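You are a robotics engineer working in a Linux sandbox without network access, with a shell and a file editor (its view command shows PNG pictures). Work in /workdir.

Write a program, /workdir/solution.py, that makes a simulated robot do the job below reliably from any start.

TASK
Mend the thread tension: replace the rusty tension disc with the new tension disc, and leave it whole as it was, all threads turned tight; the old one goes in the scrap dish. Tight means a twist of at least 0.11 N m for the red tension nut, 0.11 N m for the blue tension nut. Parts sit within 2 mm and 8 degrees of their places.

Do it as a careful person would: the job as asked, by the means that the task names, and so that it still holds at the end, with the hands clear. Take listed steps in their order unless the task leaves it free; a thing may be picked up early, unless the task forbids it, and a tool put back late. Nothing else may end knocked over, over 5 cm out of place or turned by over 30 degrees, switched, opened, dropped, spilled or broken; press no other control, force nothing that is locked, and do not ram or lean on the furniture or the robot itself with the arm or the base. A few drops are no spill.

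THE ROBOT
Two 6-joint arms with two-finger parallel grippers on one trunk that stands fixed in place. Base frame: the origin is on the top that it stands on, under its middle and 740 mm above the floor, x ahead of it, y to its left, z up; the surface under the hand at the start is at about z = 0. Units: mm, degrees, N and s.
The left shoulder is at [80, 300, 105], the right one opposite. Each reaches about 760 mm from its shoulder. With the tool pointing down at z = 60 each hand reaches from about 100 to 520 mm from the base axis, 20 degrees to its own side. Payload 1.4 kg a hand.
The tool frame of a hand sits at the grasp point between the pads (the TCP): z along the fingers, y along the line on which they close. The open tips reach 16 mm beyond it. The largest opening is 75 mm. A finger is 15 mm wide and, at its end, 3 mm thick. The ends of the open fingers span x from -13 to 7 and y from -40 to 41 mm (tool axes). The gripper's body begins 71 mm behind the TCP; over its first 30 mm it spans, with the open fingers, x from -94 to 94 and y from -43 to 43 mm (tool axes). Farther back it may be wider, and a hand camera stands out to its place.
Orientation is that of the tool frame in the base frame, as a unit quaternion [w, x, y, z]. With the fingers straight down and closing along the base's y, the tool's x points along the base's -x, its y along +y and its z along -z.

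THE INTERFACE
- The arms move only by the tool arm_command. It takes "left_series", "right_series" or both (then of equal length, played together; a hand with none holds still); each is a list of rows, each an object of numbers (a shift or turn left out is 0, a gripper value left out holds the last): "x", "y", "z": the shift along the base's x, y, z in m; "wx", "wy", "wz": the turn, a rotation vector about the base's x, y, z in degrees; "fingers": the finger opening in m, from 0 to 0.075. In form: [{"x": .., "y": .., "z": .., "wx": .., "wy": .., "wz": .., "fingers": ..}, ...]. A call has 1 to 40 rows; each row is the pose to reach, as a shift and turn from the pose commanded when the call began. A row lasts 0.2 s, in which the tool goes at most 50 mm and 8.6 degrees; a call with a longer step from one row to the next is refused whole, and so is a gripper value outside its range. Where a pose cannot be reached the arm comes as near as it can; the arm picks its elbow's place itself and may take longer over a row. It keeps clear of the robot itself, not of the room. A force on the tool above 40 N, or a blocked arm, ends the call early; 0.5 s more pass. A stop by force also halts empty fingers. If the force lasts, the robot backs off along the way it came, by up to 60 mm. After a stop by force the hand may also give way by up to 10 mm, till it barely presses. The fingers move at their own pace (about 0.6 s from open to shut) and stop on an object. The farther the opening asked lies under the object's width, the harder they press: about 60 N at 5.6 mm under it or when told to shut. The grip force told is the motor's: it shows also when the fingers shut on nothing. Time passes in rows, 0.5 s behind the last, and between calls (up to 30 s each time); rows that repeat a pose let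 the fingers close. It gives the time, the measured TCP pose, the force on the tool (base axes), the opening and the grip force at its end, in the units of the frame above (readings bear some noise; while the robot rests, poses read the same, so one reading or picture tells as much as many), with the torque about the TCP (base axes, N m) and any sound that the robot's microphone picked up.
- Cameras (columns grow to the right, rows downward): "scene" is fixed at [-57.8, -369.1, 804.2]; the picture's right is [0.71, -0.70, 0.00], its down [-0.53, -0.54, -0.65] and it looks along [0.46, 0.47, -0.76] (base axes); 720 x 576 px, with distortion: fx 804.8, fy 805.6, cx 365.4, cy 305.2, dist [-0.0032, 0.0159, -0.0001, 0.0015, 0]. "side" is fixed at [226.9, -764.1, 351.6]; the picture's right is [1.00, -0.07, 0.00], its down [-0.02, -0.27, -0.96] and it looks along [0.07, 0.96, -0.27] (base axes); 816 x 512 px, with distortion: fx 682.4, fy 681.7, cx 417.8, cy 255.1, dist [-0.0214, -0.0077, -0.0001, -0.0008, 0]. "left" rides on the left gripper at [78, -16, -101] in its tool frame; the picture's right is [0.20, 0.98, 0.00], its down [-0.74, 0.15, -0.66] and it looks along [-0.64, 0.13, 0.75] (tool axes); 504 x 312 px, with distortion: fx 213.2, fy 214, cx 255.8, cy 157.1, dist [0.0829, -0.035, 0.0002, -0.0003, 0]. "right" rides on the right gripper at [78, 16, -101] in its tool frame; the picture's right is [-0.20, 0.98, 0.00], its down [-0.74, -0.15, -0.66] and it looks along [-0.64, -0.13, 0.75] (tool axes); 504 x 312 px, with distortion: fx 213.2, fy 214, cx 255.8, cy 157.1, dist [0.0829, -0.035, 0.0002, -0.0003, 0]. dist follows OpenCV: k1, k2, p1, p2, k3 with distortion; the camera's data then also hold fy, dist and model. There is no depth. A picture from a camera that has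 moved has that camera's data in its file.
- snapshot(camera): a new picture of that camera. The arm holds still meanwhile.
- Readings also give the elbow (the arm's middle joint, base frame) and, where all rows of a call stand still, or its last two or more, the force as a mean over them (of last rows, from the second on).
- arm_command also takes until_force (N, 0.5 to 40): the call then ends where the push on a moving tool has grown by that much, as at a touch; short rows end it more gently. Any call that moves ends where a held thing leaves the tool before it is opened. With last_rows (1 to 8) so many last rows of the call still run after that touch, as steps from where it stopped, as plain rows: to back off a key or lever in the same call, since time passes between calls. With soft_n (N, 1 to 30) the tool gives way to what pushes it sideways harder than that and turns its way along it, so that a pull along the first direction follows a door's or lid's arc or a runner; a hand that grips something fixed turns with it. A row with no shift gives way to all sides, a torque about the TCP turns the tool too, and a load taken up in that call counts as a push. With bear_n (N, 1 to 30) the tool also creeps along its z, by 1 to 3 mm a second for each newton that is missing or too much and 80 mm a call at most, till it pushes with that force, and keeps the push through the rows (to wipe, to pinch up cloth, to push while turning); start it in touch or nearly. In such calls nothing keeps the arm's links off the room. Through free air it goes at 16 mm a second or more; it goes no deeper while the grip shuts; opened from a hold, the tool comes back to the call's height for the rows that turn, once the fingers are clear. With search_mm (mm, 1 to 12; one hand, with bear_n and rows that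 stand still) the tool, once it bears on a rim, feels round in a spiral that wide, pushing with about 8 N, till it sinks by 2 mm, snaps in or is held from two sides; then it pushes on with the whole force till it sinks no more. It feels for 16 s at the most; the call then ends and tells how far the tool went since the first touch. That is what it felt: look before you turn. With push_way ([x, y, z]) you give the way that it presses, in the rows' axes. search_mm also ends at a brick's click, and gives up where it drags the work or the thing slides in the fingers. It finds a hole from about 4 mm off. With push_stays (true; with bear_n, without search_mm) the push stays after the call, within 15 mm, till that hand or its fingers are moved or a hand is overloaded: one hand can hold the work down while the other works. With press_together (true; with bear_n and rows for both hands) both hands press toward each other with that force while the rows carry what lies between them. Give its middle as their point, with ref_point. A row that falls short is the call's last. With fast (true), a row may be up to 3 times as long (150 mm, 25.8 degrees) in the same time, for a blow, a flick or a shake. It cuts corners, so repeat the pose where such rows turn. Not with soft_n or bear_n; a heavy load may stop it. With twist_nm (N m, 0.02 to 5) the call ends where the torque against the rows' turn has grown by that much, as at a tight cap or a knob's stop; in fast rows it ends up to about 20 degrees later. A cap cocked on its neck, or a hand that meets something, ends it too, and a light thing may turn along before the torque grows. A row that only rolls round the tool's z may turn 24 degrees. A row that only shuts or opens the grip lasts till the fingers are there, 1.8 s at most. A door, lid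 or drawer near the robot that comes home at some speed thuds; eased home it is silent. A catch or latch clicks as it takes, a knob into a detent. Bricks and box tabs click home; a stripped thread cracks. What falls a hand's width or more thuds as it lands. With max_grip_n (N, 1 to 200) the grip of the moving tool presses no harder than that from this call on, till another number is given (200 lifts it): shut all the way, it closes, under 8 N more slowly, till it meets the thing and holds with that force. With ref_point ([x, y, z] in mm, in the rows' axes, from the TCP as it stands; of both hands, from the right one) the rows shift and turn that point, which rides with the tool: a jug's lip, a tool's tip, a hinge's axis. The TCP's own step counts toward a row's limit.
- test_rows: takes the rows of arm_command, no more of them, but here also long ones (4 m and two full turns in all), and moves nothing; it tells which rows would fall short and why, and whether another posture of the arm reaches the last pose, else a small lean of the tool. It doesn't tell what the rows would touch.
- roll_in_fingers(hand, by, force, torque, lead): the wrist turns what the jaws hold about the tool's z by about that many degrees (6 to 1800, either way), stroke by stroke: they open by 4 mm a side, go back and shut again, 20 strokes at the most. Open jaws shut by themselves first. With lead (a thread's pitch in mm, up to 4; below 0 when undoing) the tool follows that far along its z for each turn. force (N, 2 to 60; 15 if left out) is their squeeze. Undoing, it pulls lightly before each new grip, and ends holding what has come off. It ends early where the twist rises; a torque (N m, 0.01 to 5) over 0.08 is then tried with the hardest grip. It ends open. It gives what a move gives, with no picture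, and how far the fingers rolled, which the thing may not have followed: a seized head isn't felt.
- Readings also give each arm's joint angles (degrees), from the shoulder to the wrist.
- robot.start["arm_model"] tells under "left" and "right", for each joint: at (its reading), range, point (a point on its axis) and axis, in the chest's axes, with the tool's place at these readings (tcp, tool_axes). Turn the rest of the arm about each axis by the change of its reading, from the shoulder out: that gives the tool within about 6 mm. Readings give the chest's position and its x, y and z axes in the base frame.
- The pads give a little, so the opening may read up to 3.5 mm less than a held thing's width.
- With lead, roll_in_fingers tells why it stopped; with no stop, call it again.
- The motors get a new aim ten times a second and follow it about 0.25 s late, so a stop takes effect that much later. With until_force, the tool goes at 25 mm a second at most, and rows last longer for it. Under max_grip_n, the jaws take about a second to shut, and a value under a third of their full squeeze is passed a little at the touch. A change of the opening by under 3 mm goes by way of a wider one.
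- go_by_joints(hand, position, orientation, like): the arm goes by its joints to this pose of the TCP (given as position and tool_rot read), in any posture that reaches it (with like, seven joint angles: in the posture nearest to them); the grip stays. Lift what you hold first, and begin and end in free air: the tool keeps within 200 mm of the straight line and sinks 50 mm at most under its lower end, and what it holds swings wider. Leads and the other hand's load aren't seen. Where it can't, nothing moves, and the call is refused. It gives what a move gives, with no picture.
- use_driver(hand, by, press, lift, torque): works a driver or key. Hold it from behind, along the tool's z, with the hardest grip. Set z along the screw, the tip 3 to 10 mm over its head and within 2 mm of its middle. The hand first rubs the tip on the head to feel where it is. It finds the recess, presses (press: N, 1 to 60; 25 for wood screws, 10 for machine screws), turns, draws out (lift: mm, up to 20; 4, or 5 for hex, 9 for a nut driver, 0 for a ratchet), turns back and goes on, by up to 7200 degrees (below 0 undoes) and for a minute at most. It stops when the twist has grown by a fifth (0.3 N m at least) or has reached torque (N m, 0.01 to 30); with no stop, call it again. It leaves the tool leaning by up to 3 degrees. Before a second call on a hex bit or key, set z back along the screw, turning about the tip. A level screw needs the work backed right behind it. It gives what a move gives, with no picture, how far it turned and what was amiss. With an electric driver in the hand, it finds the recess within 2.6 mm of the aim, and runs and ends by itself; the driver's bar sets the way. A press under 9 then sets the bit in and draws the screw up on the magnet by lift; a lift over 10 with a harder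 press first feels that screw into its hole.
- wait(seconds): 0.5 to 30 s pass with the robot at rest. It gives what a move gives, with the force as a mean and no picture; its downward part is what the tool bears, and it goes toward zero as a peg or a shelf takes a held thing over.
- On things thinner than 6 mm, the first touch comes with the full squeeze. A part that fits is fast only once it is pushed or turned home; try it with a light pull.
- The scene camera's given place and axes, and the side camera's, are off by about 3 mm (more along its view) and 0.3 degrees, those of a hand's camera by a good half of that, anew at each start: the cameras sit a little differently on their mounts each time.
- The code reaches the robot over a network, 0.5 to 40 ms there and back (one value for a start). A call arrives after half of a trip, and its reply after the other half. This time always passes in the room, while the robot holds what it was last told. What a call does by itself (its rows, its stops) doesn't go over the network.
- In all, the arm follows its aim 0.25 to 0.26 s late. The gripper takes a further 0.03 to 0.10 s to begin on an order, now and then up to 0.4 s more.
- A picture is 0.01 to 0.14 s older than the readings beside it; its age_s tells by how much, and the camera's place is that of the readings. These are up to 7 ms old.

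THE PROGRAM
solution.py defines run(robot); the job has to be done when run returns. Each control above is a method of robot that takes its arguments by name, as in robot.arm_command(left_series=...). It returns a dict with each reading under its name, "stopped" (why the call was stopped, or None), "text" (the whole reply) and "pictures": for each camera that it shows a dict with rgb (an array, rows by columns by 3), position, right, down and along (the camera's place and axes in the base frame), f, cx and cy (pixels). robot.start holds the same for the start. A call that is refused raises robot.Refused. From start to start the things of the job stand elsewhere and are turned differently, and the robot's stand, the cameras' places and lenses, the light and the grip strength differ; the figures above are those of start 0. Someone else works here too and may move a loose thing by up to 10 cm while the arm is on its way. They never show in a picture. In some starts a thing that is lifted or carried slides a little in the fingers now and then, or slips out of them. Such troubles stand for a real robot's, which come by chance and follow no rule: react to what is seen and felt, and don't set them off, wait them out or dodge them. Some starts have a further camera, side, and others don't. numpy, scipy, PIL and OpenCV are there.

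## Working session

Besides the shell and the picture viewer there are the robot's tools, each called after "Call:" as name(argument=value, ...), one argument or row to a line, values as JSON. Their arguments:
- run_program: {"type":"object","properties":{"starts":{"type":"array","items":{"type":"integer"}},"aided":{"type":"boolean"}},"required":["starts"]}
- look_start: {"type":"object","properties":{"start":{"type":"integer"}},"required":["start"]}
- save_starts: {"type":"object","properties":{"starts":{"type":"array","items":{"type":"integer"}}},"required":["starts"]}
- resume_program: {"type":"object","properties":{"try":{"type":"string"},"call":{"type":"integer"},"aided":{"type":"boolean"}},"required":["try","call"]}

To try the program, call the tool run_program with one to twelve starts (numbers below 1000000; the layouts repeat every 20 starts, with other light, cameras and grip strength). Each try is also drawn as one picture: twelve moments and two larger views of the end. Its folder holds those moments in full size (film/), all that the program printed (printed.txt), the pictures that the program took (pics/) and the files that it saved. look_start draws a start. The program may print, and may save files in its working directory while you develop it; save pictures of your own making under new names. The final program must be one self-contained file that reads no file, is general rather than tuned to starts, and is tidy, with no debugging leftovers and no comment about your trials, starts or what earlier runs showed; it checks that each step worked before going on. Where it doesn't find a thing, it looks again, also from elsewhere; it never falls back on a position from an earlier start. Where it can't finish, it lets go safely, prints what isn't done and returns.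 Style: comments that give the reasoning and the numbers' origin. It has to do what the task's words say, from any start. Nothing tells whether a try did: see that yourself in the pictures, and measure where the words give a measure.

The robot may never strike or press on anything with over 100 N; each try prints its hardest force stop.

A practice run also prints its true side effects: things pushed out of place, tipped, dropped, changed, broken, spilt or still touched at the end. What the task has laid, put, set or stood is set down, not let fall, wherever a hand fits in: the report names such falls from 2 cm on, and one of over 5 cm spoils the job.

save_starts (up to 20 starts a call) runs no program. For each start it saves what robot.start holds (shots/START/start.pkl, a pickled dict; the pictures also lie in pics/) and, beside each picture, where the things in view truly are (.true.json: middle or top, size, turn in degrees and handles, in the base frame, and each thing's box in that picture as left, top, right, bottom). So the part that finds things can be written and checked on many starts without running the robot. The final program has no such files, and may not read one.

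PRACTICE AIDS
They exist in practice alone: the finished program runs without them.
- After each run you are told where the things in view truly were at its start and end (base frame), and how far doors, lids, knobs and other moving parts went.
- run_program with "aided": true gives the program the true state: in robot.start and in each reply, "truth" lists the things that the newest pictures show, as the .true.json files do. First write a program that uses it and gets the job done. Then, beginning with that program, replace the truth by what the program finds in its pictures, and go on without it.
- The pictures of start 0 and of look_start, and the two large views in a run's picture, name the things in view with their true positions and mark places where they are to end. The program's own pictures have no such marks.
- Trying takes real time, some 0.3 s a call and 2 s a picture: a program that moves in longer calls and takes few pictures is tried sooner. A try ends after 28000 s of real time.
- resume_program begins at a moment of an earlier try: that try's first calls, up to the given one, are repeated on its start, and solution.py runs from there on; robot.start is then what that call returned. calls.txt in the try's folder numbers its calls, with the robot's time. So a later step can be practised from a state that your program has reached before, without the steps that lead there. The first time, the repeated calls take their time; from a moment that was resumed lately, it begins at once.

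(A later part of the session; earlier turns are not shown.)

View /tmp/v.png

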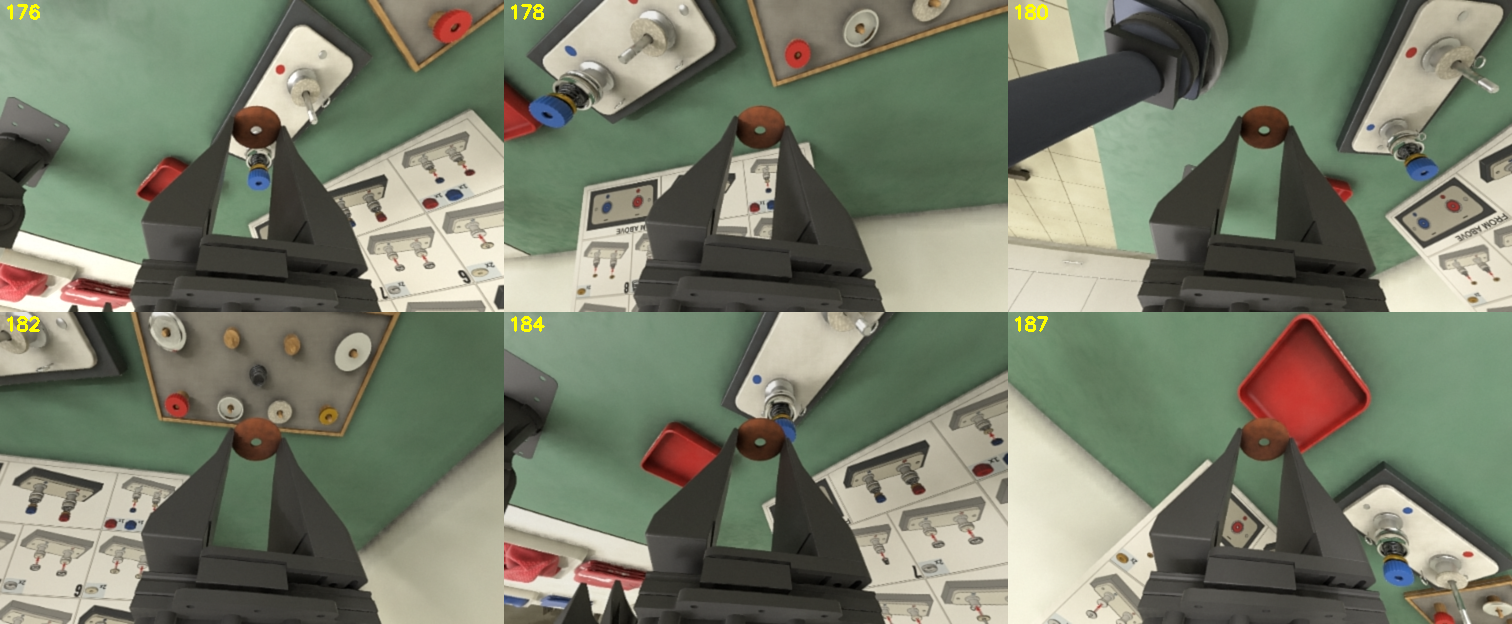

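```bash
cd /workdir && ls -la . src dev runs && wc -l src/*.py dev/*.py && cat src/a_base.py src/b_vision.py
```

```text
.:
total 92
drwxr-xr-x  8 agent agent  4096 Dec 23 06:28 .
drwxr-xr-x 22 root  root   4096 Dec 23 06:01 ..
drwxr-xr-x  2 agent agent  4096 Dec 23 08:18 dev
drwxr-xr-x  2 agent agent  4096 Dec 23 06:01 pics
drwxr-xr-x 22 agent agent  4096 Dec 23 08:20 runs
drwxr-xr-x 22 agent agent  4096 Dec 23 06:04 shots
-rw-r--r--  1 agent agent 58034 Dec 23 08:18 solution.py
drwxr-xr-x  2 agent agent  4096 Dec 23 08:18 src
drwxr-xr-x  3 agent agent  4096 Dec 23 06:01 start0

dev:
total 132
drwxr-xr-x 2 agent agent 4096 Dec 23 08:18 .
drwxr-xr-x 8 agent agent 4096 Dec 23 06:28 ..
-rw-r--r-- 1 agent agent 1509 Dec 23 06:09 arm0.py
-rw-r--r-- 1 agent agent 3047 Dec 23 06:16 ba.py
-rw-r--r-- 1 agent agent 1780 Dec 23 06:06 base.py
-rw-r--r-- 1 agent agent 3087 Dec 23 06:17 bk.py
-rw-r--r-- 1 agent agent 4129 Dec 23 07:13 dbg.py
-rw-r--r-- 1 agent agent 4476 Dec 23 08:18 dbg2.py
-rw-r--r-- 1 agent agent  426 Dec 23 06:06 e1.py
-rw-r--r-- 1 agent agent 1878 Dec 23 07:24 e10.py
-rw-r--r-- 1 agent agent 1164 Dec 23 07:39 e11.py
-rw-r--r-- 1 agent agent 1040 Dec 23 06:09 e2.py
-rw-r--r-- 1 agent agent 1418 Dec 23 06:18 e3.py
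-rw-r--r-- 1 agent agent 1404 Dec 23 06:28 e4.py
-rw-r--r-- 1 agent agent  621 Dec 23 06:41 e5.py
-rw-r--r-- 1 agent agent 1472 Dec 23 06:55 e6.py
-rw-r--r-- 1 agent agent 1022 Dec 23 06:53 e7.py
-rw-r--r-- 1 agent agent 1632 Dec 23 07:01 e8.py
-rw-r--r-- 1 agent agent 1176 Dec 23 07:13 e9.py
-rw-r--r-- 1 agent agent 3912 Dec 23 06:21 fing.py
-rw-r--r-- 1 agent agent 1319 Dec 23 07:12 gp.py
-rw-r--r-- 1 agent agent 2657 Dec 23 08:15 inhand.py
-rw-r--r-- 1 agent agent 1307 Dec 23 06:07 kin.py
-rwxr-xr-x 1 agent agent  194 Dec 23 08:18 mk.sh
-rw-r--r-- 1 agent agent  465 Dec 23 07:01 mkres.py
-rw-r--r-- 1 agent agent 2908 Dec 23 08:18 mock.py
-rw-r--r-- 1 agent agent  725 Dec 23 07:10 mont.py
-rw-r--r-- 1 agent agent 1626 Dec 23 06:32 share.py
-rw-r--r-- 1 agent agent 1033 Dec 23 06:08 util.py
-rw-r--r-- 1 agent agent 7149 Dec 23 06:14 vis0.py

runs:
total 88
drwxr-xr-x 22 agent agent 4096 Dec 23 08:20 .
drwxr-xr-x  8 agent agent 4096 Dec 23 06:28 ..
drwxr-xr-x  4 agent agent 4096 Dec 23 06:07 002_start0
drwxr-xr-x  4 agent agent 4096 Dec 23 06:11 003_start13
drwxr-xr-x  4 agent agent 4096 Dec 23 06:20 004_start13
drwxr-xr-x  4 agent agent 4096 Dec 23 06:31 005_start13
drwxr-xr-x  4 agent agent 4096 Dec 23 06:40 006_start13
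drwxr-xr-x  4 agent agent 4096 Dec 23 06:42 007_start13
drwxr-xr-x  4 agent agent 4096 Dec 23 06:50 008_start13
drwxr-xr-x  4 agent agent 4096 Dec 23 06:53 009_start13
drwxr-xr-x  4 agent agent 4096 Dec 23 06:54 010_start13
drwxr-xr-x  4 agent agent 4096 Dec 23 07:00 011_start13
drwxr-xr-x  4 agent agent 4096 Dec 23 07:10 012_start13
drwxr-xr-x  4 agent agent 4096 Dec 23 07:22 013_start13
drwxr-xr-x  4 agent agent 4096 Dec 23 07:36 014_start13
drwxr-xr-x  4 agent agent 4096 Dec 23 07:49 015_start1
drwxr-xr-x  4 agent agent 4096 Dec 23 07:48 015_start13
drwxr-xr-x  4 agent agent 4096 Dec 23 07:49 015_start3
drwxr-xr-x  4 agent agent 4096 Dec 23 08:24 016_start1
drwxr-xr-x  4 agent agent 4096 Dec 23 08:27 016_start13
drwxr-xr-x  4 agent agent 4096 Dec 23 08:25 016_start4
drwxr-xr-x  4 agent agent 4096 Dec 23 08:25 016_start7

src:
total 72
drwxr-xr-x 2 agent agent  4096 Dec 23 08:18 .
drwxr-xr-x 8 agent agent  4096 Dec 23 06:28 ..
-rw-r--r-- 1 agent agent   953 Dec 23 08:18 a_base.py
-rw-r--r-- 1 agent agent 17672 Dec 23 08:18 b_vision.py
-rw-r--r-- 1 agent agent  7122 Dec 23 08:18 c_arm.py
-rw-r--r-- 1 agent agent 10260 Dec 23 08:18 d_hand.py
-rw-r--r-- 1 agent agent 17551 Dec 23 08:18 e_job.py
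    38 src/a_base.py
   336 src/b_vision.py
   130 src/c_arm.py
   200 src/d_hand.py
   369 src/e_job.py
    27 dev/arm0.py
    53 dev/ba.py
    32 dev/base.py
    58 dev/bk.py
    78 dev/dbg.py
    89 dev/dbg2.py
     8 dev/e1.py
    34 dev/e10.py
    22 dev/e11.py
    15 dev/e2.py
    30 dev/e3.py
    33 dev/e4.py
    13 dev/e5.py
    25 dev/e6.py
    20 dev/e7.py
    25 dev/e8.py
    23 dev/e9.py
    58 dev/fing.py
    22 dev/gp.py
    38 dev/inhand.py
    26 dev/kin.py
     7 dev/mkres.py
    49 dev/mock.py
    13 dev/mont.py
    27 dev/share.py
    21 dev/util.py
   120 dev/vis0.py
  2039 total
from collections import namedtuple

import cv2
import numpy as np
from scipy.spatial.distance import cdist
from scipy.spatial.transform import Rotation

# ---------------------------------------------------------------- geometry

UP = np.array([0.0, 0.0, 1.0])


class Trouble(Exception):
    """A step did not work, and trying it again did not help."""


def turn(vector):
    """Rotation matrix of a rotation vector in degrees."""
    return cv2.Rodrigues(np.radians(np.asarray(vector, float)))[0]


def turn_of(matrix):
    """Rotation vector, in degrees, of a rotation matrix."""
    return Rotation.from_matrix(matrix).as_rotvec(degrees=True)


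def upright(yaw):
    """Tool axes with the fingers down and the camera looking out along yaw."""
    return turn(yaw * UP) @ np.diag([-1.0, 1.0, -1.0])


def heading(vector):
    return float(np.degrees(np.arctan2(vector[1], vector[0])))


def length(vector):
    return float(np.linalg.norm(vector))


# ---------------------------------------------------------------- outlines
# An outline is a row of points on a thing's silhouette, each with its tangent
# and its outward direction. Sizes were measured in calibrated pictures, as the
# edges appear there (rounded corners make them a little smaller than drawn).

# Weights of R, G and B that make the inside of an outline the brighter side.
BRIGHT, DARK = (0.33, 0.34, 0.33), (0, -1, 0)
RED, BLUE = (1, -1, 0), (-1, 0, 1)
WOOD, NOT_WOOD = (1, 0, -1), (-1, 0, 1)
WOOD_ON_GREEN = (1, -0.5, -0.5)

# Block frame: x from the red post to the blue one, origin on the table.
RED_POST, BLUE_POST = np.array([-45.0, 0.0]), np.array([45.0, 0.0])
RED_DOT, BLUE_DOT = np.array([-45.0, -28.0]), np.array([45.0, -28.0])
DOT_Z, NUT_Z = 29.3, 101.0
# Tray frame: two rows of four pegs, 60 mm by 70 mm apart.
PEGS = [np.array([x, y]) for y in (-35.0, 35.0) for x in (-90.0, -30.0, 30.0, 90.0)]
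TIP = 15.05                  # the fingers' flat ends, along the tool's z


def circle(centre, radius, count):
    angle = (np.arange(count) + 0.5) * 2 * np.pi / count
    out = np.c_[np.cos(angle), np.sin(angle)]
    return centre + radius * out, out


def rectangle(half_x, half_y, corner, rounded=False):
    """Points about 4 mm apart; sharp corners are left out."""
    points, outs = [], []
    along_x = np.linspace(-1, 1, int(half_x / 2)) * (half_x - corner - 1)
    along_y = np.linspace(-1, 1, int(half_y / 2)) * (half_y - corner - 1)
    for side in (1, -1):
        points += [(x, side * half_y) for x in along_x] + [(side * half_x, y) for y in along_y]
        outs += [(0, side)] * len(along_x) + [(side, 0)] * len(along_y)
    if rounded:
        arc, out = circle(np.zeros(2), corner, 24)
        points += list(arc + np.sign(out) * [half_x - corner, half_y - corner])
        outs += list(out)
    return np.array(points, float), np.array(outs, float)


def prism(shape, near_z, far_z, eye):
    """Seen from above, an upright prism ends at its foot on the near side, at its top beyond."""
    points, out = shape
    near = ((eye[:2] - points) * out).sum(1) > 0
    zero = np.zeros(len(points))
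    return (np.c_[points, np.where(near, near_z, far_z)],
            np.c_[-out[:, 1], out[:, 0], zero], np.c_[out, zero])


def flanks(centre, radius, low, high, eye, count):
    """The two upright silhouette lines of a cylinder."""
    to_eye = eye[:2] - centre
    spread = np.arccos(min(1.0, radius / length(to_eye)))
    angle = np.repeat(np.arctan2(to_eye[1], to_eye[0]) + np.array([spread, -spread]), count)
    out = np.c_[np.cos(angle), np.sin(angle), 0 * angle]
    z = np.tile(low + (high - low) * (np.arange(count) + 0.5) / count, 2)
    return np.c_[centre + radius * out[:, :2], z], np.tile(UP, (2 * count, 1)), out


def in_line_of_sight(points, eye, centre, radius, low, high):
    """Which points have this upright cylinder before or behind them."""
    ray = eye - points
    ends = np.sort(np.clip((np.array([[low], [high]]) - points[:, 2]) / ray[:, 2], -1e3, 1), 0)
    nearest = ((centre - points[:, :2]) * ray[:, :2]).sum(1) / (ray[:, :2] ** 2).sum(1)
    along = np.clip(nearest, ends[0], ends[1])[:, None]
    return np.linalg.norm(points[:, :2] + along * ray[:, :2] - centre, axis=1) < radius


class Outlines:
    """All outline points of a thing that are clear of its own other bodies."""

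    def __init__(self, lines, bodies, eye):
        # lines: (kind, colour weights, outline, index of the body it belongs to)
        counts = [len(line[2][0]) for line in lines]
        points, tangents, outs = (np.vstack([line[2][i] for line in lines]) for i in range(3))
        kinds, weights, owners = (np.repeat([line[i] for line in lines], counts, 0) for i in (0, 1, 3))
        clear = np.ones(len(points), bool)
        for index, body in enumerate(bodies):
            clear &= (owners == index) | ~in_line_of_sight(points, eye, *body)
        self.points, self.tangents, self.outs = points[clear], tangents[clear], outs[clear]
        self.kinds, self.weights = kinds[clear], weights[clear]


def block_outlines(eye, red_nut_on):
    lines = [("plate", BRIGHT, prism(rectangle(87.9, 37.85, 12.3, True), 22.0, 28.0, eye), -1)]
    bodies = []
    for post, dot, colour in ((RED_POST, RED_DOT, RED), (BLUE_POST, BLUE_DOT, BLUE)):
        lines.append(("dot", colour, prism(circle(dot, 4.62, 20), DOT_Z, DOT_Z, eye), -1))
        # The stack, the wire thread guide behind it, and the nut.
        bodies += [(post, 17.5, 28, 75), (post, 12, 75, 93), (post + [0, 30], 5, 28, 58),
                   (post, 13.5, 92, 107)]
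        if red_nut_on or colour is BLUE:
            own = len(bodies) - 1
            lines += [("nut", colour, prism(circle(post, 12.04, 36), 95.9, 105.7, eye), own),
                      ("nut", colour, flanks(post, 12.04, 95.9, 105.7, eye, 3), own)]
    return Outlines(lines, bodies, eye)


def tray_outlines(eye, taken):
    lines = [("rim", WOOD_ON_GREEN, prism(rectangle(124.85, 69.95, 3), 0.7, 9.05, eye), -1),
             ("floor", NOT_WOOD, prism(rectangle(120.35, 65.25, 8), 9.05, 6.35, eye), -1)]
    bodies = []
    for index, peg in enumerate(PEGS):
        own = len(bodies)
        bodies.append((peg, 9, 6, 20))
        if index in taken:
            bodies.append((peg, 17.5, 19, 20 + max(12, taken[index])))
            continue
        bodies.append((peg, 3.8, 20, 32))
        lines += [("peg", WOOD, prism(circle(peg, 7.4, 20), 6.35, 19.25, eye), own),
                  ("peg", WOOD, flanks(peg, 7.4, 6.35, 19.25, eye, 4), own),
                  ("pin", WOOD, prism(circle(peg, 2.23, 10), 19.25, 30.3, eye), own + 1)]
    return Outlines(lines, bodies, eye)


def finger_outlines(opening):
    """Tool frame. Per edge: its ends (y counted from the pad), points, outward direction."""
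    edges = [((-28.79, 0.82, -12), (-8.39, 0.09, 11), 14, (-0.8, 0, 0.6)),
             ((-3, 0.25, TIP), (4, 0.25, TIP), 6, (0, 0, 1)),
             ((6.07, 0.6, TIP), (6.07, 1.4, TIP), 3, (0.7, 0, 0.7)),
             ((6.8, 2.9, 13), (6.9, 6.56, -8), 14, (0, 1, 0))]
    lines = []
    for mirror in np.array([[1, 1, 1], [1, -1, 1]]):
        for first, last, count, out in edges:
            points = (np.linspace(first, last, count) + [0, opening / 2, 0]) * mirror
            tangent = (points[-1] - points[0]) / length(points[-1] - points[0])
            outline = points, np.tile(tangent, (count, 1)), np.tile(out * mirror, (count, 1))
            lines.append(("finger", DARK, outline, -1))
    return Outlines(lines, [], None)


def finger_hulls(opening):
    """Corners of the convex pieces of the two fingers, in the tool frame."""
    pieces = ([(6, 0, 15), (-4, 0, 15), (7, 3, 14), (7, 6.5, -8), (-29, 0, -12)],
              [(7, 6.5, -8), (-29, 0, -12), (-50, 0, -42), (10, 0, -72), (10, 22, -50), (10, 23, -72)])
    return [(np.array(piece) + [0, opening / 2, 0]) * [1, side, 1]
            for piece in pieces for side in (1, -1)]


# ---------------------------------------------------------------- pictures

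class Picture:
    """A picture of the hand's camera, with its colour cast taken out."""

    def __init__(self, data):
        self.data = data
        rgb = data["rgb"].astype(np.float32)
        # The gripper's body is neutral grey and always fills the bottom middle.
        grey = np.median(rgb[285:305, 170:290].reshape(-1, 3), 0)
        self.rgb = rgb * (grey.mean() / grey)
        self.height, self.width = rgb.shape[:2]
        self.covered = np.zeros(rgb.shape[:2], np.uint8)
        self.covered[240:, 90:440] = 1

    def pixels(self, points):
        """Pixels of points given in the camera's axes."""
        k1, k2, p1, p2 = self.data["dist"][:4]
        depth = np.maximum(points[..., 2], 1e-3)
        x, y = points[..., 0] / depth, points[..., 1] / depth
        r2 = np.minimum(x * x + y * y, 2.5)       # the lens model holds only inside the picture
        scale = 1 + k1 * r2 + k2 * r2 * r2
        u = x * scale + 2 * p1 * x * y + p2 * (r2 + 2 * x * x)
        v = y * scale + p1 * (r2 + 2 * y * y) + 2 * p2 * x * y
        return np.stack([self.data["cx"] + self.data["f"] * u, self.data["cy"] + self.data["fy"] * v], -1)

    def on_plane(self, pixel, camera, z):
        """Where a pixel's ray meets the level plane z."""
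        data = self.data
        lens = np.array([[data["f"], 0, data["cx"]], [0, data["fy"], data["cy"]], [0, 0, 1]])
        flat = cv2.undistortPoints(np.array([[pixel]], float), lens, np.array(data["dist"]))[0, 0]
        eye, axes = camera
        ray = axes @ np.r_[flat, 1]
        return eye + ray * (z - eye[2]) / min(ray[2], -1e-3)

    def cover(self, points):
        """Mark the hull of these points (camera axes) as hiding what lies behind."""
        hull = cv2.convexHull(np.round(self.pixels(points)).astype(np.int32))
        cv2.fillConvexPoly(self.covered, hull, 1)
        cv2.polylines(self.covered, [hull], True, 1, 7)

    def shows(self, points, pixels, behind_fingers=True):
        u, v = pixels[..., 0], pixels[..., 1]
        inside = ((points[..., 2] > 20) & (u > 4) & (u < self.width - 5) & (v > 4) & (v < self.height - 5))
        if behind_fingers:
            inside &= self.covered[np.clip(v, 0, self.height - 1).astype(int),
                                   np.clip(u, 0, self.width - 1).astype(int)] == 0
        return inside

    def sample(self, pixels, image=None):
        pixels = np.clip(pixels, -10, 1000).astype(np.float32)
        return cv2.remap(self.rgb if image is None else image, pixels[..., 0], pixels[..., 1],
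                         cv2.INTER_LINEAR, borderMode=cv2.BORDER_REPLICATE)

    def mask(self, colour):
        """Pixels of one of the job's plain colours, by ratios that shading leaves alone."""
        r, g, b = np.moveaxis(cv2.GaussianBlur(self.rgb, (0, 0), 0.8), -1, 0) + 5
        found = {"red": (r > 1.9 * g) & (r > 1.9 * b) & (g < 1.35 * b),
                 "blue": (b > 1.4 * r) & (b > 1.2 * g),
                 "wood": (r > 1.4 * b) & (r - g > 0.25 * (r - b)) & (r - g < 0.65 * (r - b)),
                 "green": (g > 1.12 * r) & (g > 1.08 * b)}[colour]
        return (found & (self.covered == 0)).astype(np.uint8)

    def from_above(self, image, camera, z, grid):
        """An image laid onto the plane z at the grid's x and y; zero where it shows nothing."""
        eye, axes = camera
        points = (np.dstack([grid, np.full(grid.shape[:2], z)]) - eye) @ axes
        pixels = self.pixels(points)
        return self.sample(pixels, image.astype(np.float32)) * self.shows(points, pixels)

    def edges(self, outlines, camera, reach, behind_fingers=True):
        """Seek each outline point's edge along its normal, up to reach pixels either way.

        Gives which points are in view, the edges' pixels, the normals, and the
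        steps in colour (zero where there is no edge).
        """
        eye, axes = camera
        points = (outlines.points - eye) @ axes
        pixels = self.pixels(points)
        along = self.pixels(points + 0.1 * outlines.tangents @ axes) - pixels
        along /= np.maximum(np.linalg.norm(along, axis=1), 1e-9)[:, None]
        normals = np.c_[along[:, 1], -along[:, 0]]
        outward = self.pixels(points + 0.1 * outlines.outs @ axes) - pixels
        normals *= np.sign((normals * outward).sum(1))[:, None]
        seen = self.shows(points, pixels, behind_fingers)

        steps = np.arange(-reach - 2, reach + 2.01, 0.5)
        line = pixels[:, None] + steps[None, :, None] * normals[:, None]
        colours = sum(self.sample(line + side * along[:, None]) for side in (-0.8, 0, 0.8)) / 3
        value = (colours * outlines.weights[:, None]).sum(-1)
        drop = (value[:, :-4] + value[:, 1:-3] - value[:, 3:-1] - value[:, 4:]) / 2
        steps = steps[2:-2]
        nearness = 1 - 0.3 * (steps[1:-1] / (reach + 1)) ** 2
        best, rows = np.argmax(drop[:, 1:-1] * nearness, 1) + 1, np.arange(len(drop))
        before, peak, after = (drop[rows, best + i] for i in (-1, 0, 1))
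        bend = np.minimum(before - 2 * peak + after, -1e-6)
        offsets = steps[best] + 0.5 * np.clip(0.5 * (before - after) / bend, -1, 1)
        found = seen & (peak > 5) & (peak >= before) & (peak >= after)     # grain stays under 5
        return seen, pixels + offsets[:, None] * normals, normals, peak * found


# ---------------------------------------------------------------- first guesses

CELL = 2.5
TABLE_GRID = np.dstack(np.meshgrid(np.arange(0, 560, CELL), np.arange(-420, 620, CELL), indexing="ij"))


def guess_block(picture, camera):
    """Poses (x, y, yaw) that put a red and a blue blob on the nuts or the dots, best first."""
    marks = {}
    for colour, post, dot in (("red", RED_POST, RED_DOT), ("blue", BLUE_POST, BLUE_DOT)):
        marks[colour] = []
        _, _, stats, centres = cv2.connectedComponentsWithStats(picture.mask(colour))
        for area, centre in zip(stats[1:, 4], centres[1:]):
            for own, z, face in ((post, NUT_Z, 560.0), (dot, DOT_Z, 55.0)):      # mm^2 seen aslant
                place = picture.on_plane(centre, camera, z)
                depth = (place - camera[0]) @ camera[1][:, 2]
                misfit = abs(np.log(area * (depth / picture.data["f"]) ** 2 / face))
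                if misfit < 1 and area > 8:
                    marks[colour].append((own, place[:2], misfit))
    guesses = []
    for red_own, red, red_misfit in marks["red"]:
        for blue_own, blue, blue_misfit in marks["blue"]:
            stretch = abs(length(blue - red) - length(blue_own - red_own))
            if stretch < 20:             # a camera 6 degrees off stretches the pair that much
                yaw = heading(blue - red) - heading(blue_own - red_own)
                middle = (red + blue) / 2 - turn(yaw * UP)[:2, :2] @ (red_own + blue_own) / 2
                misfit = stretch / 10 + red_misfit + blue_misfit + 2 * (red_own[1] != blue_own[1])
                guesses.append((misfit, np.r_[middle, (yaw + 270) % 360 - 270]))
    return [pose for _, pose in sorted(guesses, key=lambda guess: guess[0])[:4]]


def guess_tray(picture, camera):
    """Poses that lay the rim and pegs on wood colour, and the floor on no table green."""
    wood = cv2.GaussianBlur(picture.from_above(picture.mask("wood"), camera, 11, TABLE_GRID), (0, 0), 1.5)
    green = picture.from_above(picture.mask("green"), camera, 11, TABLE_GRID)
    if wood.sum() * CELL ** 2 < 1200:           # less than a third of the rim
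        return []
    span = np.arange(-150, 151, CELL)
    patch = np.dstack(np.meshgrid(span, span, indexing="ij"))
    guesses = []
    for yaw in range(-180, 0, 4):               # the tray looks the same after half a turn
        own = patch @ turn(yaw * UP)[:2, :2]
        edge = np.maximum(np.abs(own[..., 0]) - 122, np.abs(own[..., 1]) - 67)
        pegs = np.min([np.linalg.norm(own - peg, axis=-1) for peg in PEGS], 0)
        wooden = ((np.abs(edge) < 5) | (pegs < 10)).astype(np.float32)
        score = (cv2.filter2D(wood, -1, wooden, borderType=cv2.BORDER_CONSTANT)
                 - 0.3 * cv2.filter2D(green, -1, (edge < -6).astype(np.float32), borderType=cv2.BORDER_CONSTANT))
        best = np.unravel_index(np.argmax(score), score.shape)
        guesses.append((-score[best], np.r_[TABLE_GRID[best], yaw]))
    return [pose for _, pose in sorted(guesses, key=lambda guess: guess[0])[:3]]



def find_dish(picture, camera):
    """Middle of the scrap dish, and the share of its face that shows red; None if there is none.

    Seen on the plane at half its height, the dish is a red box of some 130 by 115 mm.
    """
    red = picture.from_above(picture.mask("red"), camera, 15, TABLE_GRID)
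    seen = picture.from_above(np.ones(picture.covered.shape), camera, 15, TABLE_GRID)
    span = np.arange(-110, 111, CELL)
    patch = np.dstack(np.meshgrid(span, span, indexing="ij"))
    found = []
    for yaw in range(0, 180, 10):
        box = (np.abs(patch @ turn(yaw * UP)[:2, :2]) < [65, 57]).all(-1).astype(np.float32)
        # What stands before the dish is not red either, so that counts less than red does.
        score = cv2.filter2D(red - 0.3 * (seen - red), -1, box / box.sum(), borderType=cv2.BORDER_CONSTANT)
        best = np.unravel_index(np.argmax(cv2.GaussianBlur(score, (0, 0), 2)), score.shape)
        found.append((score[best], TABLE_GRID[best]))
    share, middle = max(found, key=lambda item: item[0])
    return (middle, share) if share > 0.3 else None


def rim_arcs(part):
    """Points, from the foot's middle along the tool's axes, and tangents of a part's far and near rim."""
    points, tangents = [], []
    for (radius, height), angles in zip(part.rims, (np.linspace(120, 240, 19), np.linspace(-55, 55, 10))):
        cos, sin = np.cos(np.radians(angles)), np.sin(np.radians(angles))
        points.append(np.c_[radius * cos, radius * sin, np.full(len(cos), -height)])
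        tangents.append(np.c_[-sin, cos, 0 * cos])
    return np.vstack(points), np.vstack(tangents)


def find_held(picture, camera, part, foot):
    """How far a held part lies from where it is thought to be, along the tool's x."""
    eye, axes = camera
    points, tangents = rim_arcs(part)
    shifts = np.arange(-6, 6.01, 0.1)
    places = (points + foot + shifts[:, None, None] * [1, 0, 0] - eye) @ axes
    pixels = picture.pixels(places)
    along = picture.pixels(places + 0.1 * tangents @ axes) - pixels
    normals = along[..., ::-1] * [1, -1] / np.linalg.norm(along, axis=-1, keepdims=True)
    steps = np.linalg.norm(picture.sample(pixels + 0.8 * normals) - picture.sample(pixels - 0.8 * normals), axis=-1)
    return shifts[np.argmax(np.sqrt(steps).mean(1) - 0.04 * shifts ** 2)]
```

```bash
cd /workdir && cat src/c_arm.py src/d_hand.py
```

```text
# ---------------------------------------------------------------- the arm, as its motors read it

# Half the width of each joint's friction band in degrees, from stepping it to and fro.
FRICTION = np.array([0.3, 0.7, 0.5, 0.45, 0.3, 0.4])
# A dying shake, in friction bands, leaves every joint in the middle of its band.
SHAKE = (2.4, -2.1, 1.8, -1.5, 1.2, -0.9, 0.6, -0.3, 0)


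class Arm:
    """Kinematics and rows of one arm."""

    def __init__(self, robot, side):
        self.robot, self.side = robot, side
        model = robot.start["arm_model"][side]
        self.real = [i for i, (low, high) in enumerate(model["range"]) if high > low]
        chest, axes = np.array(robot.start["chest position"]), np.array(robot.start["chest axes"])
        self.home = np.array(model["at"])[self.real]
        self.limits = np.array(model["range"])[self.real]
        self.points = np.array(model["point"])[self.real] @ axes + chest
        self.axes = np.array(model["axis"])[self.real] @ axes
        self.axes /= np.linalg.norm(self.axes, axis=1)[:, None]
        self.home_pose = (np.array(model["tcp"]) @ axes + chest,
                          Rotation.from_matrix(axes.T @ np.array(model["tool_axes"]).T).as_matrix())
        self.take(robot.start)
        self.aim = self.joints.copy()          # where the arm is meant to be
        self.command = self.joints.copy()      # what it is told, to get it there
        self.way = np.zeros(6)                 # which way each joint went last, -1 to 1
        self.stops = []                        # (joints, way, command - joints) in free air
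        self.in_step = True                    # whether the command is known

    def forward(self, joints):
        """TCP, tool axes, and the Jacobian (mm and degrees per degree)."""
        rotation, shift, points, axes = np.eye(3), np.zeros(3), [], []
        for point, axis, angle in zip(self.points, self.axes, joints - self.home):
            points.append(rotation @ point + shift)
            axes.append(rotation @ axis)
            step = turn(axis * angle)
            shift = shift + rotation @ (point - step @ point)
            rotation = rotation @ step
        tcp, axes = rotation @ self.home_pose[0] + shift, np.array(axes)
        jacobian = np.vstack([np.radians(np.cross(axes, tcp - np.array(points))).T, axes.T])
        return tcp, rotation @ self.home_pose[1], jacobian

    def inverse(self, tcp, tool, near):
        """Joint angles for a pose, or None if it is too far away."""
        joints = np.array(near, float)
        for _ in range(50):
            place, axes, jacobian = self.forward(joints)
            error = np.r_[tcp - place, turn_of(tool @ axes.T)]
            if np.abs(error).max() < 0.005:
                return joints
            step = np.linalg.solve(jacobian.T @ jacobian + 1e-4 * np.eye(6), jacobian.T @ error)
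            joints += step * min(1, 15 / np.abs(step).max())
        return None

    def take(self, reply):
        """Keep a reply's readings. The TCP reads finer than the joints, so they come from it."""
        self.reply = reply
        w, x, y, z = reply[self.side + "_tool_rot"]
        coarse = np.array(reply[self.side + "_joint angles"])[self.real]
        place, axes, jacobian = self.forward(coarse)
        error = np.r_[reply[self.side + "_position"] - place,
                      turn_of(Rotation.from_quat([x, y, z, w]).as_matrix() @ axes.T)]
        self.joints = coarse + np.linalg.solve(jacobian.T @ jacobian + 1e-3 * np.eye(6), jacobian.T @ error)
        self.opening = reply[self.side + "_opening"]
        self.grip = reply[self.side + "_finger_force"]
        self.force = np.array(reply[self.side + "_wrist_force"])

    def leads(self, postures, ways):
        """How far the command must lie beyond each posture: the sag, and the friction the way each
        joint goes. Both change smoothly with posture, so they are regressed on the stops so far."""
        leads = ways * FRICTION
        if self.stops:
            at, went, lead = map(np.array, zip(*self.stops[-150:]))
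            near = np.exp(-cdist(np.vstack([at, postures]), at, "sqeuclidean") / (2 * 50 ** 2))
            for joint in range(6):
                # Spreads in degrees: sag 0.5 + 0.6 by posture, friction 0.2 + 0.1, a stop's own 0.1 to 0.16.
                both = np.outer(np.r_[went[:, joint], ways[:, joint]], went[:, joint])
                kernel = 0.5 ** 2 + 0.6 ** 2 * near + both * (0.2 ** 2 + 0.1 ** 2 * near)
                scatter = np.diag((0.1 + 0.06 * np.abs(went[:, joint])) ** 2)
                leads[:, joint] += kernel[len(at):] @ np.linalg.solve(
                    kernel[:len(at)] + scatter, lead[:, joint] - went[:, joint] * FRICTION[joint])
        return leads

    def play(self, path, opening=None, shake=(), free=True, **options):
        """Go through joint angles, one set a row, then shake. False if a call ended early.

        With free, the move ends in free air, so that where it ends tells about sag and friction.
        """
        ways = [self.way]
        for before, joints in zip([self.aim] + path, path):
            ways.append(np.clip(ways[-1] + 8 * (joints - before), -1, 1))
        postures = np.array(path + path[-1:] * len(shake))
        ways = np.array(ways[1:] + [np.zeros(6)] * len(shake))
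        commands = postures + self.leads(postures, ways)
        commands[len(path):] += np.outer(shake, FRICTION)
        for first in range(0, len(commands), 40):
            origin, origin_axes, _ = self.forward(self.command)
            rows = []
            for command in commands[first:first + 40]:
                tcp, axes, _ = self.forward(command)
                values = np.r_[(tcp - origin) / 1000, turn_of(axes @ origin_axes.T)]
                rows.append(dict(zip(("x", "y", "z", "wx", "wy", "wz"), map(float, values))))
                if opening is not None:
                    rows[-1]["fingers"] = float(opening) / 1000
            self.take(self.robot.arm_command(**{self.side + "_series": rows}, **options))
            if self.reply["stopped"] or any("out of reach" in key for key in self.reply):
                self.way, self.in_step = np.zeros(6), False
                self.reckon_command()
                return False
            self.command = command
        self.aim, self.way = postures[-1], ways[-1]
        if free and self.in_step:
            self.stops.append((self.joints, self.way, self.command - self.joints))
        elif free:
            self.reckon_command()
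            self.in_step = len(shake) > 0
        return True

    def reckon_command(self):
        """After a stop the robot has changed the command by itself: reckon it from the readings."""
        self.aim = self.joints.copy()
        self.command = self.aim + self.leads(self.aim[None], self.way[None])[0]

    def swing(self, joints, **options):
        """Turn all joints evenly to these angles, 3 degrees a row (under 35 mm at full stretch)."""
        count = int(np.abs(joints - self.aim).max() / 3) + 1
        return self.play(list(np.linspace(self.aim, joints, count + 1)[1:]), **options)


# ---------------------------------------------------------------- the hand, where it truly is

# The left camera on its mount, in the tool frame (task sheet, to more digits from the pictures' data).
MOUNT_PLACE = np.array([77.73, -16.25, -101.82])
MOUNT_AXES = turn([-34.340, -27.958, 74.724])

# The filter's state: what the joints' readings are off by, how three joints sag under the arm's
# weight, a shift and turn of the tool that these do not explain, the camera's seat on its mount,
# and x, y and yaw of the block and of the tray.
OFFSET, SAG, REST, SEAT = slice(0, 6), slice(6, 9), slice(9, 15), slice(15, 21)
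PLACE = {"block": slice(21, 24), "tray": slice(24, 27)}
REST_SPREAD = np.array([0.7] * 3 + [0.25] * 3)      # mm, degrees: left over when many views are fitted
SPREAD = np.r_[2, 1.5, 1.5, 3, 3, 2, [0.7] * 3, REST_SPREAD, [1.5] * 3, [0.15] * 3, [30, 30, 15] * 2]
EDGE_NOISE = 0.45            # pixels: three times an edge's scatter, as neighbours err alike


class Hand:
    """The left hand. A Kalman filter over its pictures tells where it and the things truly are."""

    def __init__(self, robot):
        self.robot, self.arm = robot, Arm(robot, "left")
        self.state = np.zeros(len(SPREAD))
        self.state[SAG] = -0.8, -0.3, -0.3
        self.covariance = np.diag(SPREAD ** 2)
        self.last_view = self.arm.joints
        self.known = set()           # things whose place the state holds
        self.red_nut_on = True
        self.taken = {}              # peg: height of what lies on it
        self.load = None             # corners of the held part, in the tool frame

    # -- poses

    def bend(self, joints, state):
        """True minus read joint angles. A joint's share in lifting the TCP stands for its load."""
        bend = state[OFFSET].copy()
        bend[1:4] += state[SAG] * self.arm.forward(joints)[2][2, 1:4] / 5
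        return bend

    def pose(self, state=None, joints=None):
        state = self.state if state is None else state
        joints = self.arm.joints if joints is None else joints
        tcp, tool, _ = self.arm.forward(joints + self.bend(joints, state))
        return tcp + state[REST][:3], turn(state[REST][3:]) @ tool

    def joints_for(self, tcp, tool, near=None):
        """Read joint angles for a true pose. Where the wrist would come within 3 degrees of its
        end, or the elbow would straighten, the tool leans outward about the fingertips instead."""
        near = self.arm.aim if near is None else near
        rest = self.state[REST]
        tips = tcp + TIP * tool[:, 2] - rest[:3]
        outward = np.cross(tips - self.arm.points[0], UP)
        for lean in np.r_[0:12:0.5, 12:70:2]:
            leaning = turn(lean * outward / length(outward)) @ turn(-rest[3:]) @ tool
            joints = self.arm.inverse(tips - TIP * leaning[:, 2], leaning, near)
            if joints is not None:
                joints = joints - self.bend(joints - self.bend(joints, self.state), self.state)
                margin = np.minimum(joints - self.arm.limits[:, 0], self.arm.limits[:, 1] - joints)
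                if margin.min() > 3 and margin[2] > 20:
                    return joints
        raise Trouble("a place is out of the arm's reach")

    def mount(self, state=None):
        seat = (self.state if state is None else state)[SEAT]
        return MOUNT_PLACE + seat[:3], MOUNT_AXES @ turn(seat[3:])

    def camera(self, frame=None, state=None):
        """The camera's place and axes: in the base frame, a thing's, or that of the "fingers"."""
        state = self.state if state is None else state
        eye, axes = self.mount(state)
        if frame == "fingers":
            return eye, axes
        tcp, tool = self.pose(state)
        eye, axes = tcp + tool @ eye, tool @ axes
        if frame is None:
            return eye, axes
        x, y, yaw = state[PLACE[frame]]
        back = turn(-yaw * UP)
        return back @ (eye - [x, y, 0]), back @ axes

    def point(self, thing, own, z):
        """A point of the block or the tray, in the base frame."""
        x, y, yaw = self.state[PLACE[thing]]
        return turn(yaw * UP) @ np.r_[own, z] + [x, y, 0]

    # -- looking

    def snap(self):
        picture = Picture(self.robot.snapshot(camera="left")["pictures"]["left"])
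        eye, axes = self.mount()
        for hull in finger_hulls(self.arm.opening) + ([] if self.load is None else [self.load]):
            picture.cover((hull - eye) @ axes)
        # The unexplained rest is new after some 25 degrees of travel, and a little so at every view.
        keep = 0.96 * np.exp(-length(self.arm.joints - self.last_view) / 25)
        self.last_view = self.arm.joints
        self.state[REST] *= keep
        self.covariance[REST] *= keep
        self.covariance[:, REST] *= keep
        self.covariance[REST, REST] += np.diag((1 - keep ** 2) * REST_SPREAD ** 2)
        for place in PLACE.values():         # neither block nor tray is fixed to the table
            self.covariance[place, place] += 0.1 ** 2 * np.eye(3)
        return picture

    def outlines(self, thing, eye):
        if thing == "fingers":
            return finger_outlines(self.arm.opening)
        return block_outlines(eye, self.red_nut_on) if thing == "block" else tray_outlines(eye, self.taken)

    def fit(self, picture, thing, prior, covariance, reaches):
        """Pull a thing's outlines onto the picture's edges.

        Gives the share of its visible points that then lie on an edge, how many
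        those are, and the new state and covariance.
        """
        state, size = prior.copy(), len(prior)
        certainty = np.linalg.inv(covariance)
        for reach in reaches:
            eye, axes = self.camera(thing, state)
            moved = [self.camera(thing, state + step) for step in 0.01 * np.eye(size)]
            camera_by_state = np.array([np.r_[(e - eye) @ axes, np.radians(turn_of(axes.T @ a))]
                                        for e, a in moved]).T / 0.01
            outlines = self.outlines(thing, eye)
            seen, edges, normals, steps = picture.edges(outlines, (eye, axes), reach, thing != "fingers")
            found = steps > 0
            if found.sum() < 30:
                return 0.0, 0, prior, covariance
            points, normals = (outlines.points[found] - eye) @ axes, normals[found]
            pixels = picture.pixels(points)
            gaps = ((edges[found] - pixels) * normals).sum(1)
            slope = np.stack([((picture.pixels(points + step) - pixels) * normals).sum(1) / 0.01
                              for step in 0.01 * np.eye(3)], 1)
            # Blur fattens or thins each kind of outline by some 0.2 pixels: one more unknown each.
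            kinds = outlines.kinds[found][:, None] == np.unique(outlines.kinds[found])
            design = np.c_[np.c_[-slope, np.cross(slope, points)] @ camera_by_state, kinds]
            pull = np.r_[certainty @ (prior - state), np.zeros(kinds.shape[1])]
            left = gaps
            for scale in reach / np.array([2, 4, 6, 8]) + 0.1:       # stray edges count ever less
                weights = np.minimum(steps[found] / 20, 1) ** 2 / (1 + (left / scale) ** 2) / EDGE_NOISE ** 2
                normal = design.T @ (design * weights[:, None])
                normal[:size, :size] += certainty
                normal[size:, size:] += np.eye(kinds.shape[1]) / 0.2 ** 2
                change = np.linalg.solve(normal, design.T @ (weights * gaps) + pull)
                left = gaps - design @ change
            state = state + change[:size]
        on_edge = int((np.abs(left) < 0.8).sum())
        return on_edge / seen.sum(), on_edge, state, np.linalg.inv(normal)[:size, :size]

    def track(self, picture, thing):
        """Update the state from a thing that is about where it was. False if it is not."""
        share, count, state, covariance = self.fit(picture, thing, self.state, self.covariance, (7, 4, 2, 2))
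        if share < 0.65 or count < 45:
            return False
        self.state, self.covariance = state, covariance
        return True

    def recognise(self, picture, thing):
        """Find a thing anywhere in the picture."""
        place = PLACE[thing]
        covariance = self.covariance.copy()
        covariance[place], covariance[:, place] = 0, 0
        covariance[place, place] = np.diag(SPREAD[place] ** 2)
        for guess in (guess_block if thing == "block" else guess_tray)(picture, self.camera()):
            prior = self.state.copy()
            prior[place] = guess
            share, count, state, after = self.fit(picture, thing, prior, covariance, (12, 10, 8, 6, 4, 3, 2, 2))
            if share > 0.72 and count > 90:
                self.state, self.covariance = state, after
                self.known.add(thing)
                return True
        return False

    # -- moving

    def line(self, tcp, tool, step):
        """Joint angles along the straight way to a pose, at most step mm and 7 degrees a row."""
        origin, origin_tool = self.pose(joints=self.arm.aim)
        swing = turn_of(tool @ origin_tool.T)
        count = int(max(length(tcp - origin) / step, length(swing) / 7)) + 1
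        path = [self.arm.aim]
        for share in np.arange(1, count + 1) / count:
            path.append(self.joints_for(origin + share * (tcp - origin), turn(share * swing) @ origin_tool, path[-1]))
        return path[1:]

    def go(self, tcp, tool, step=30, **options):
        return self.arm.play(self.line(tcp, tool, step), **options)

    def roll(self, tcp, yaw, step=18, **options):
        """Turn the upright tool about itself to this yaw."""
        origin, tool = self.pose(joints=self.arm.aim)
        middle = heading(origin - self.arm.points[0])
        first = middle + (heading(-tool[:, 0]) - middle + 180) % 360 - 180
        count = int(abs(yaw - first) / step) + 1
        path = [self.arm.aim]
        for share in np.arange(1, count + 1) / count:
            path.append(self.joints_for(origin + share * (tcp - origin), upright(first + share * (yaw - first)), path[-1]))
        return self.arm.play(path[1:], fast=step > 8, **options)

    def set_fingers(self, opening, **options):
        self.arm.play([self.arm.aim], opening=opening, free=False, **options)
```

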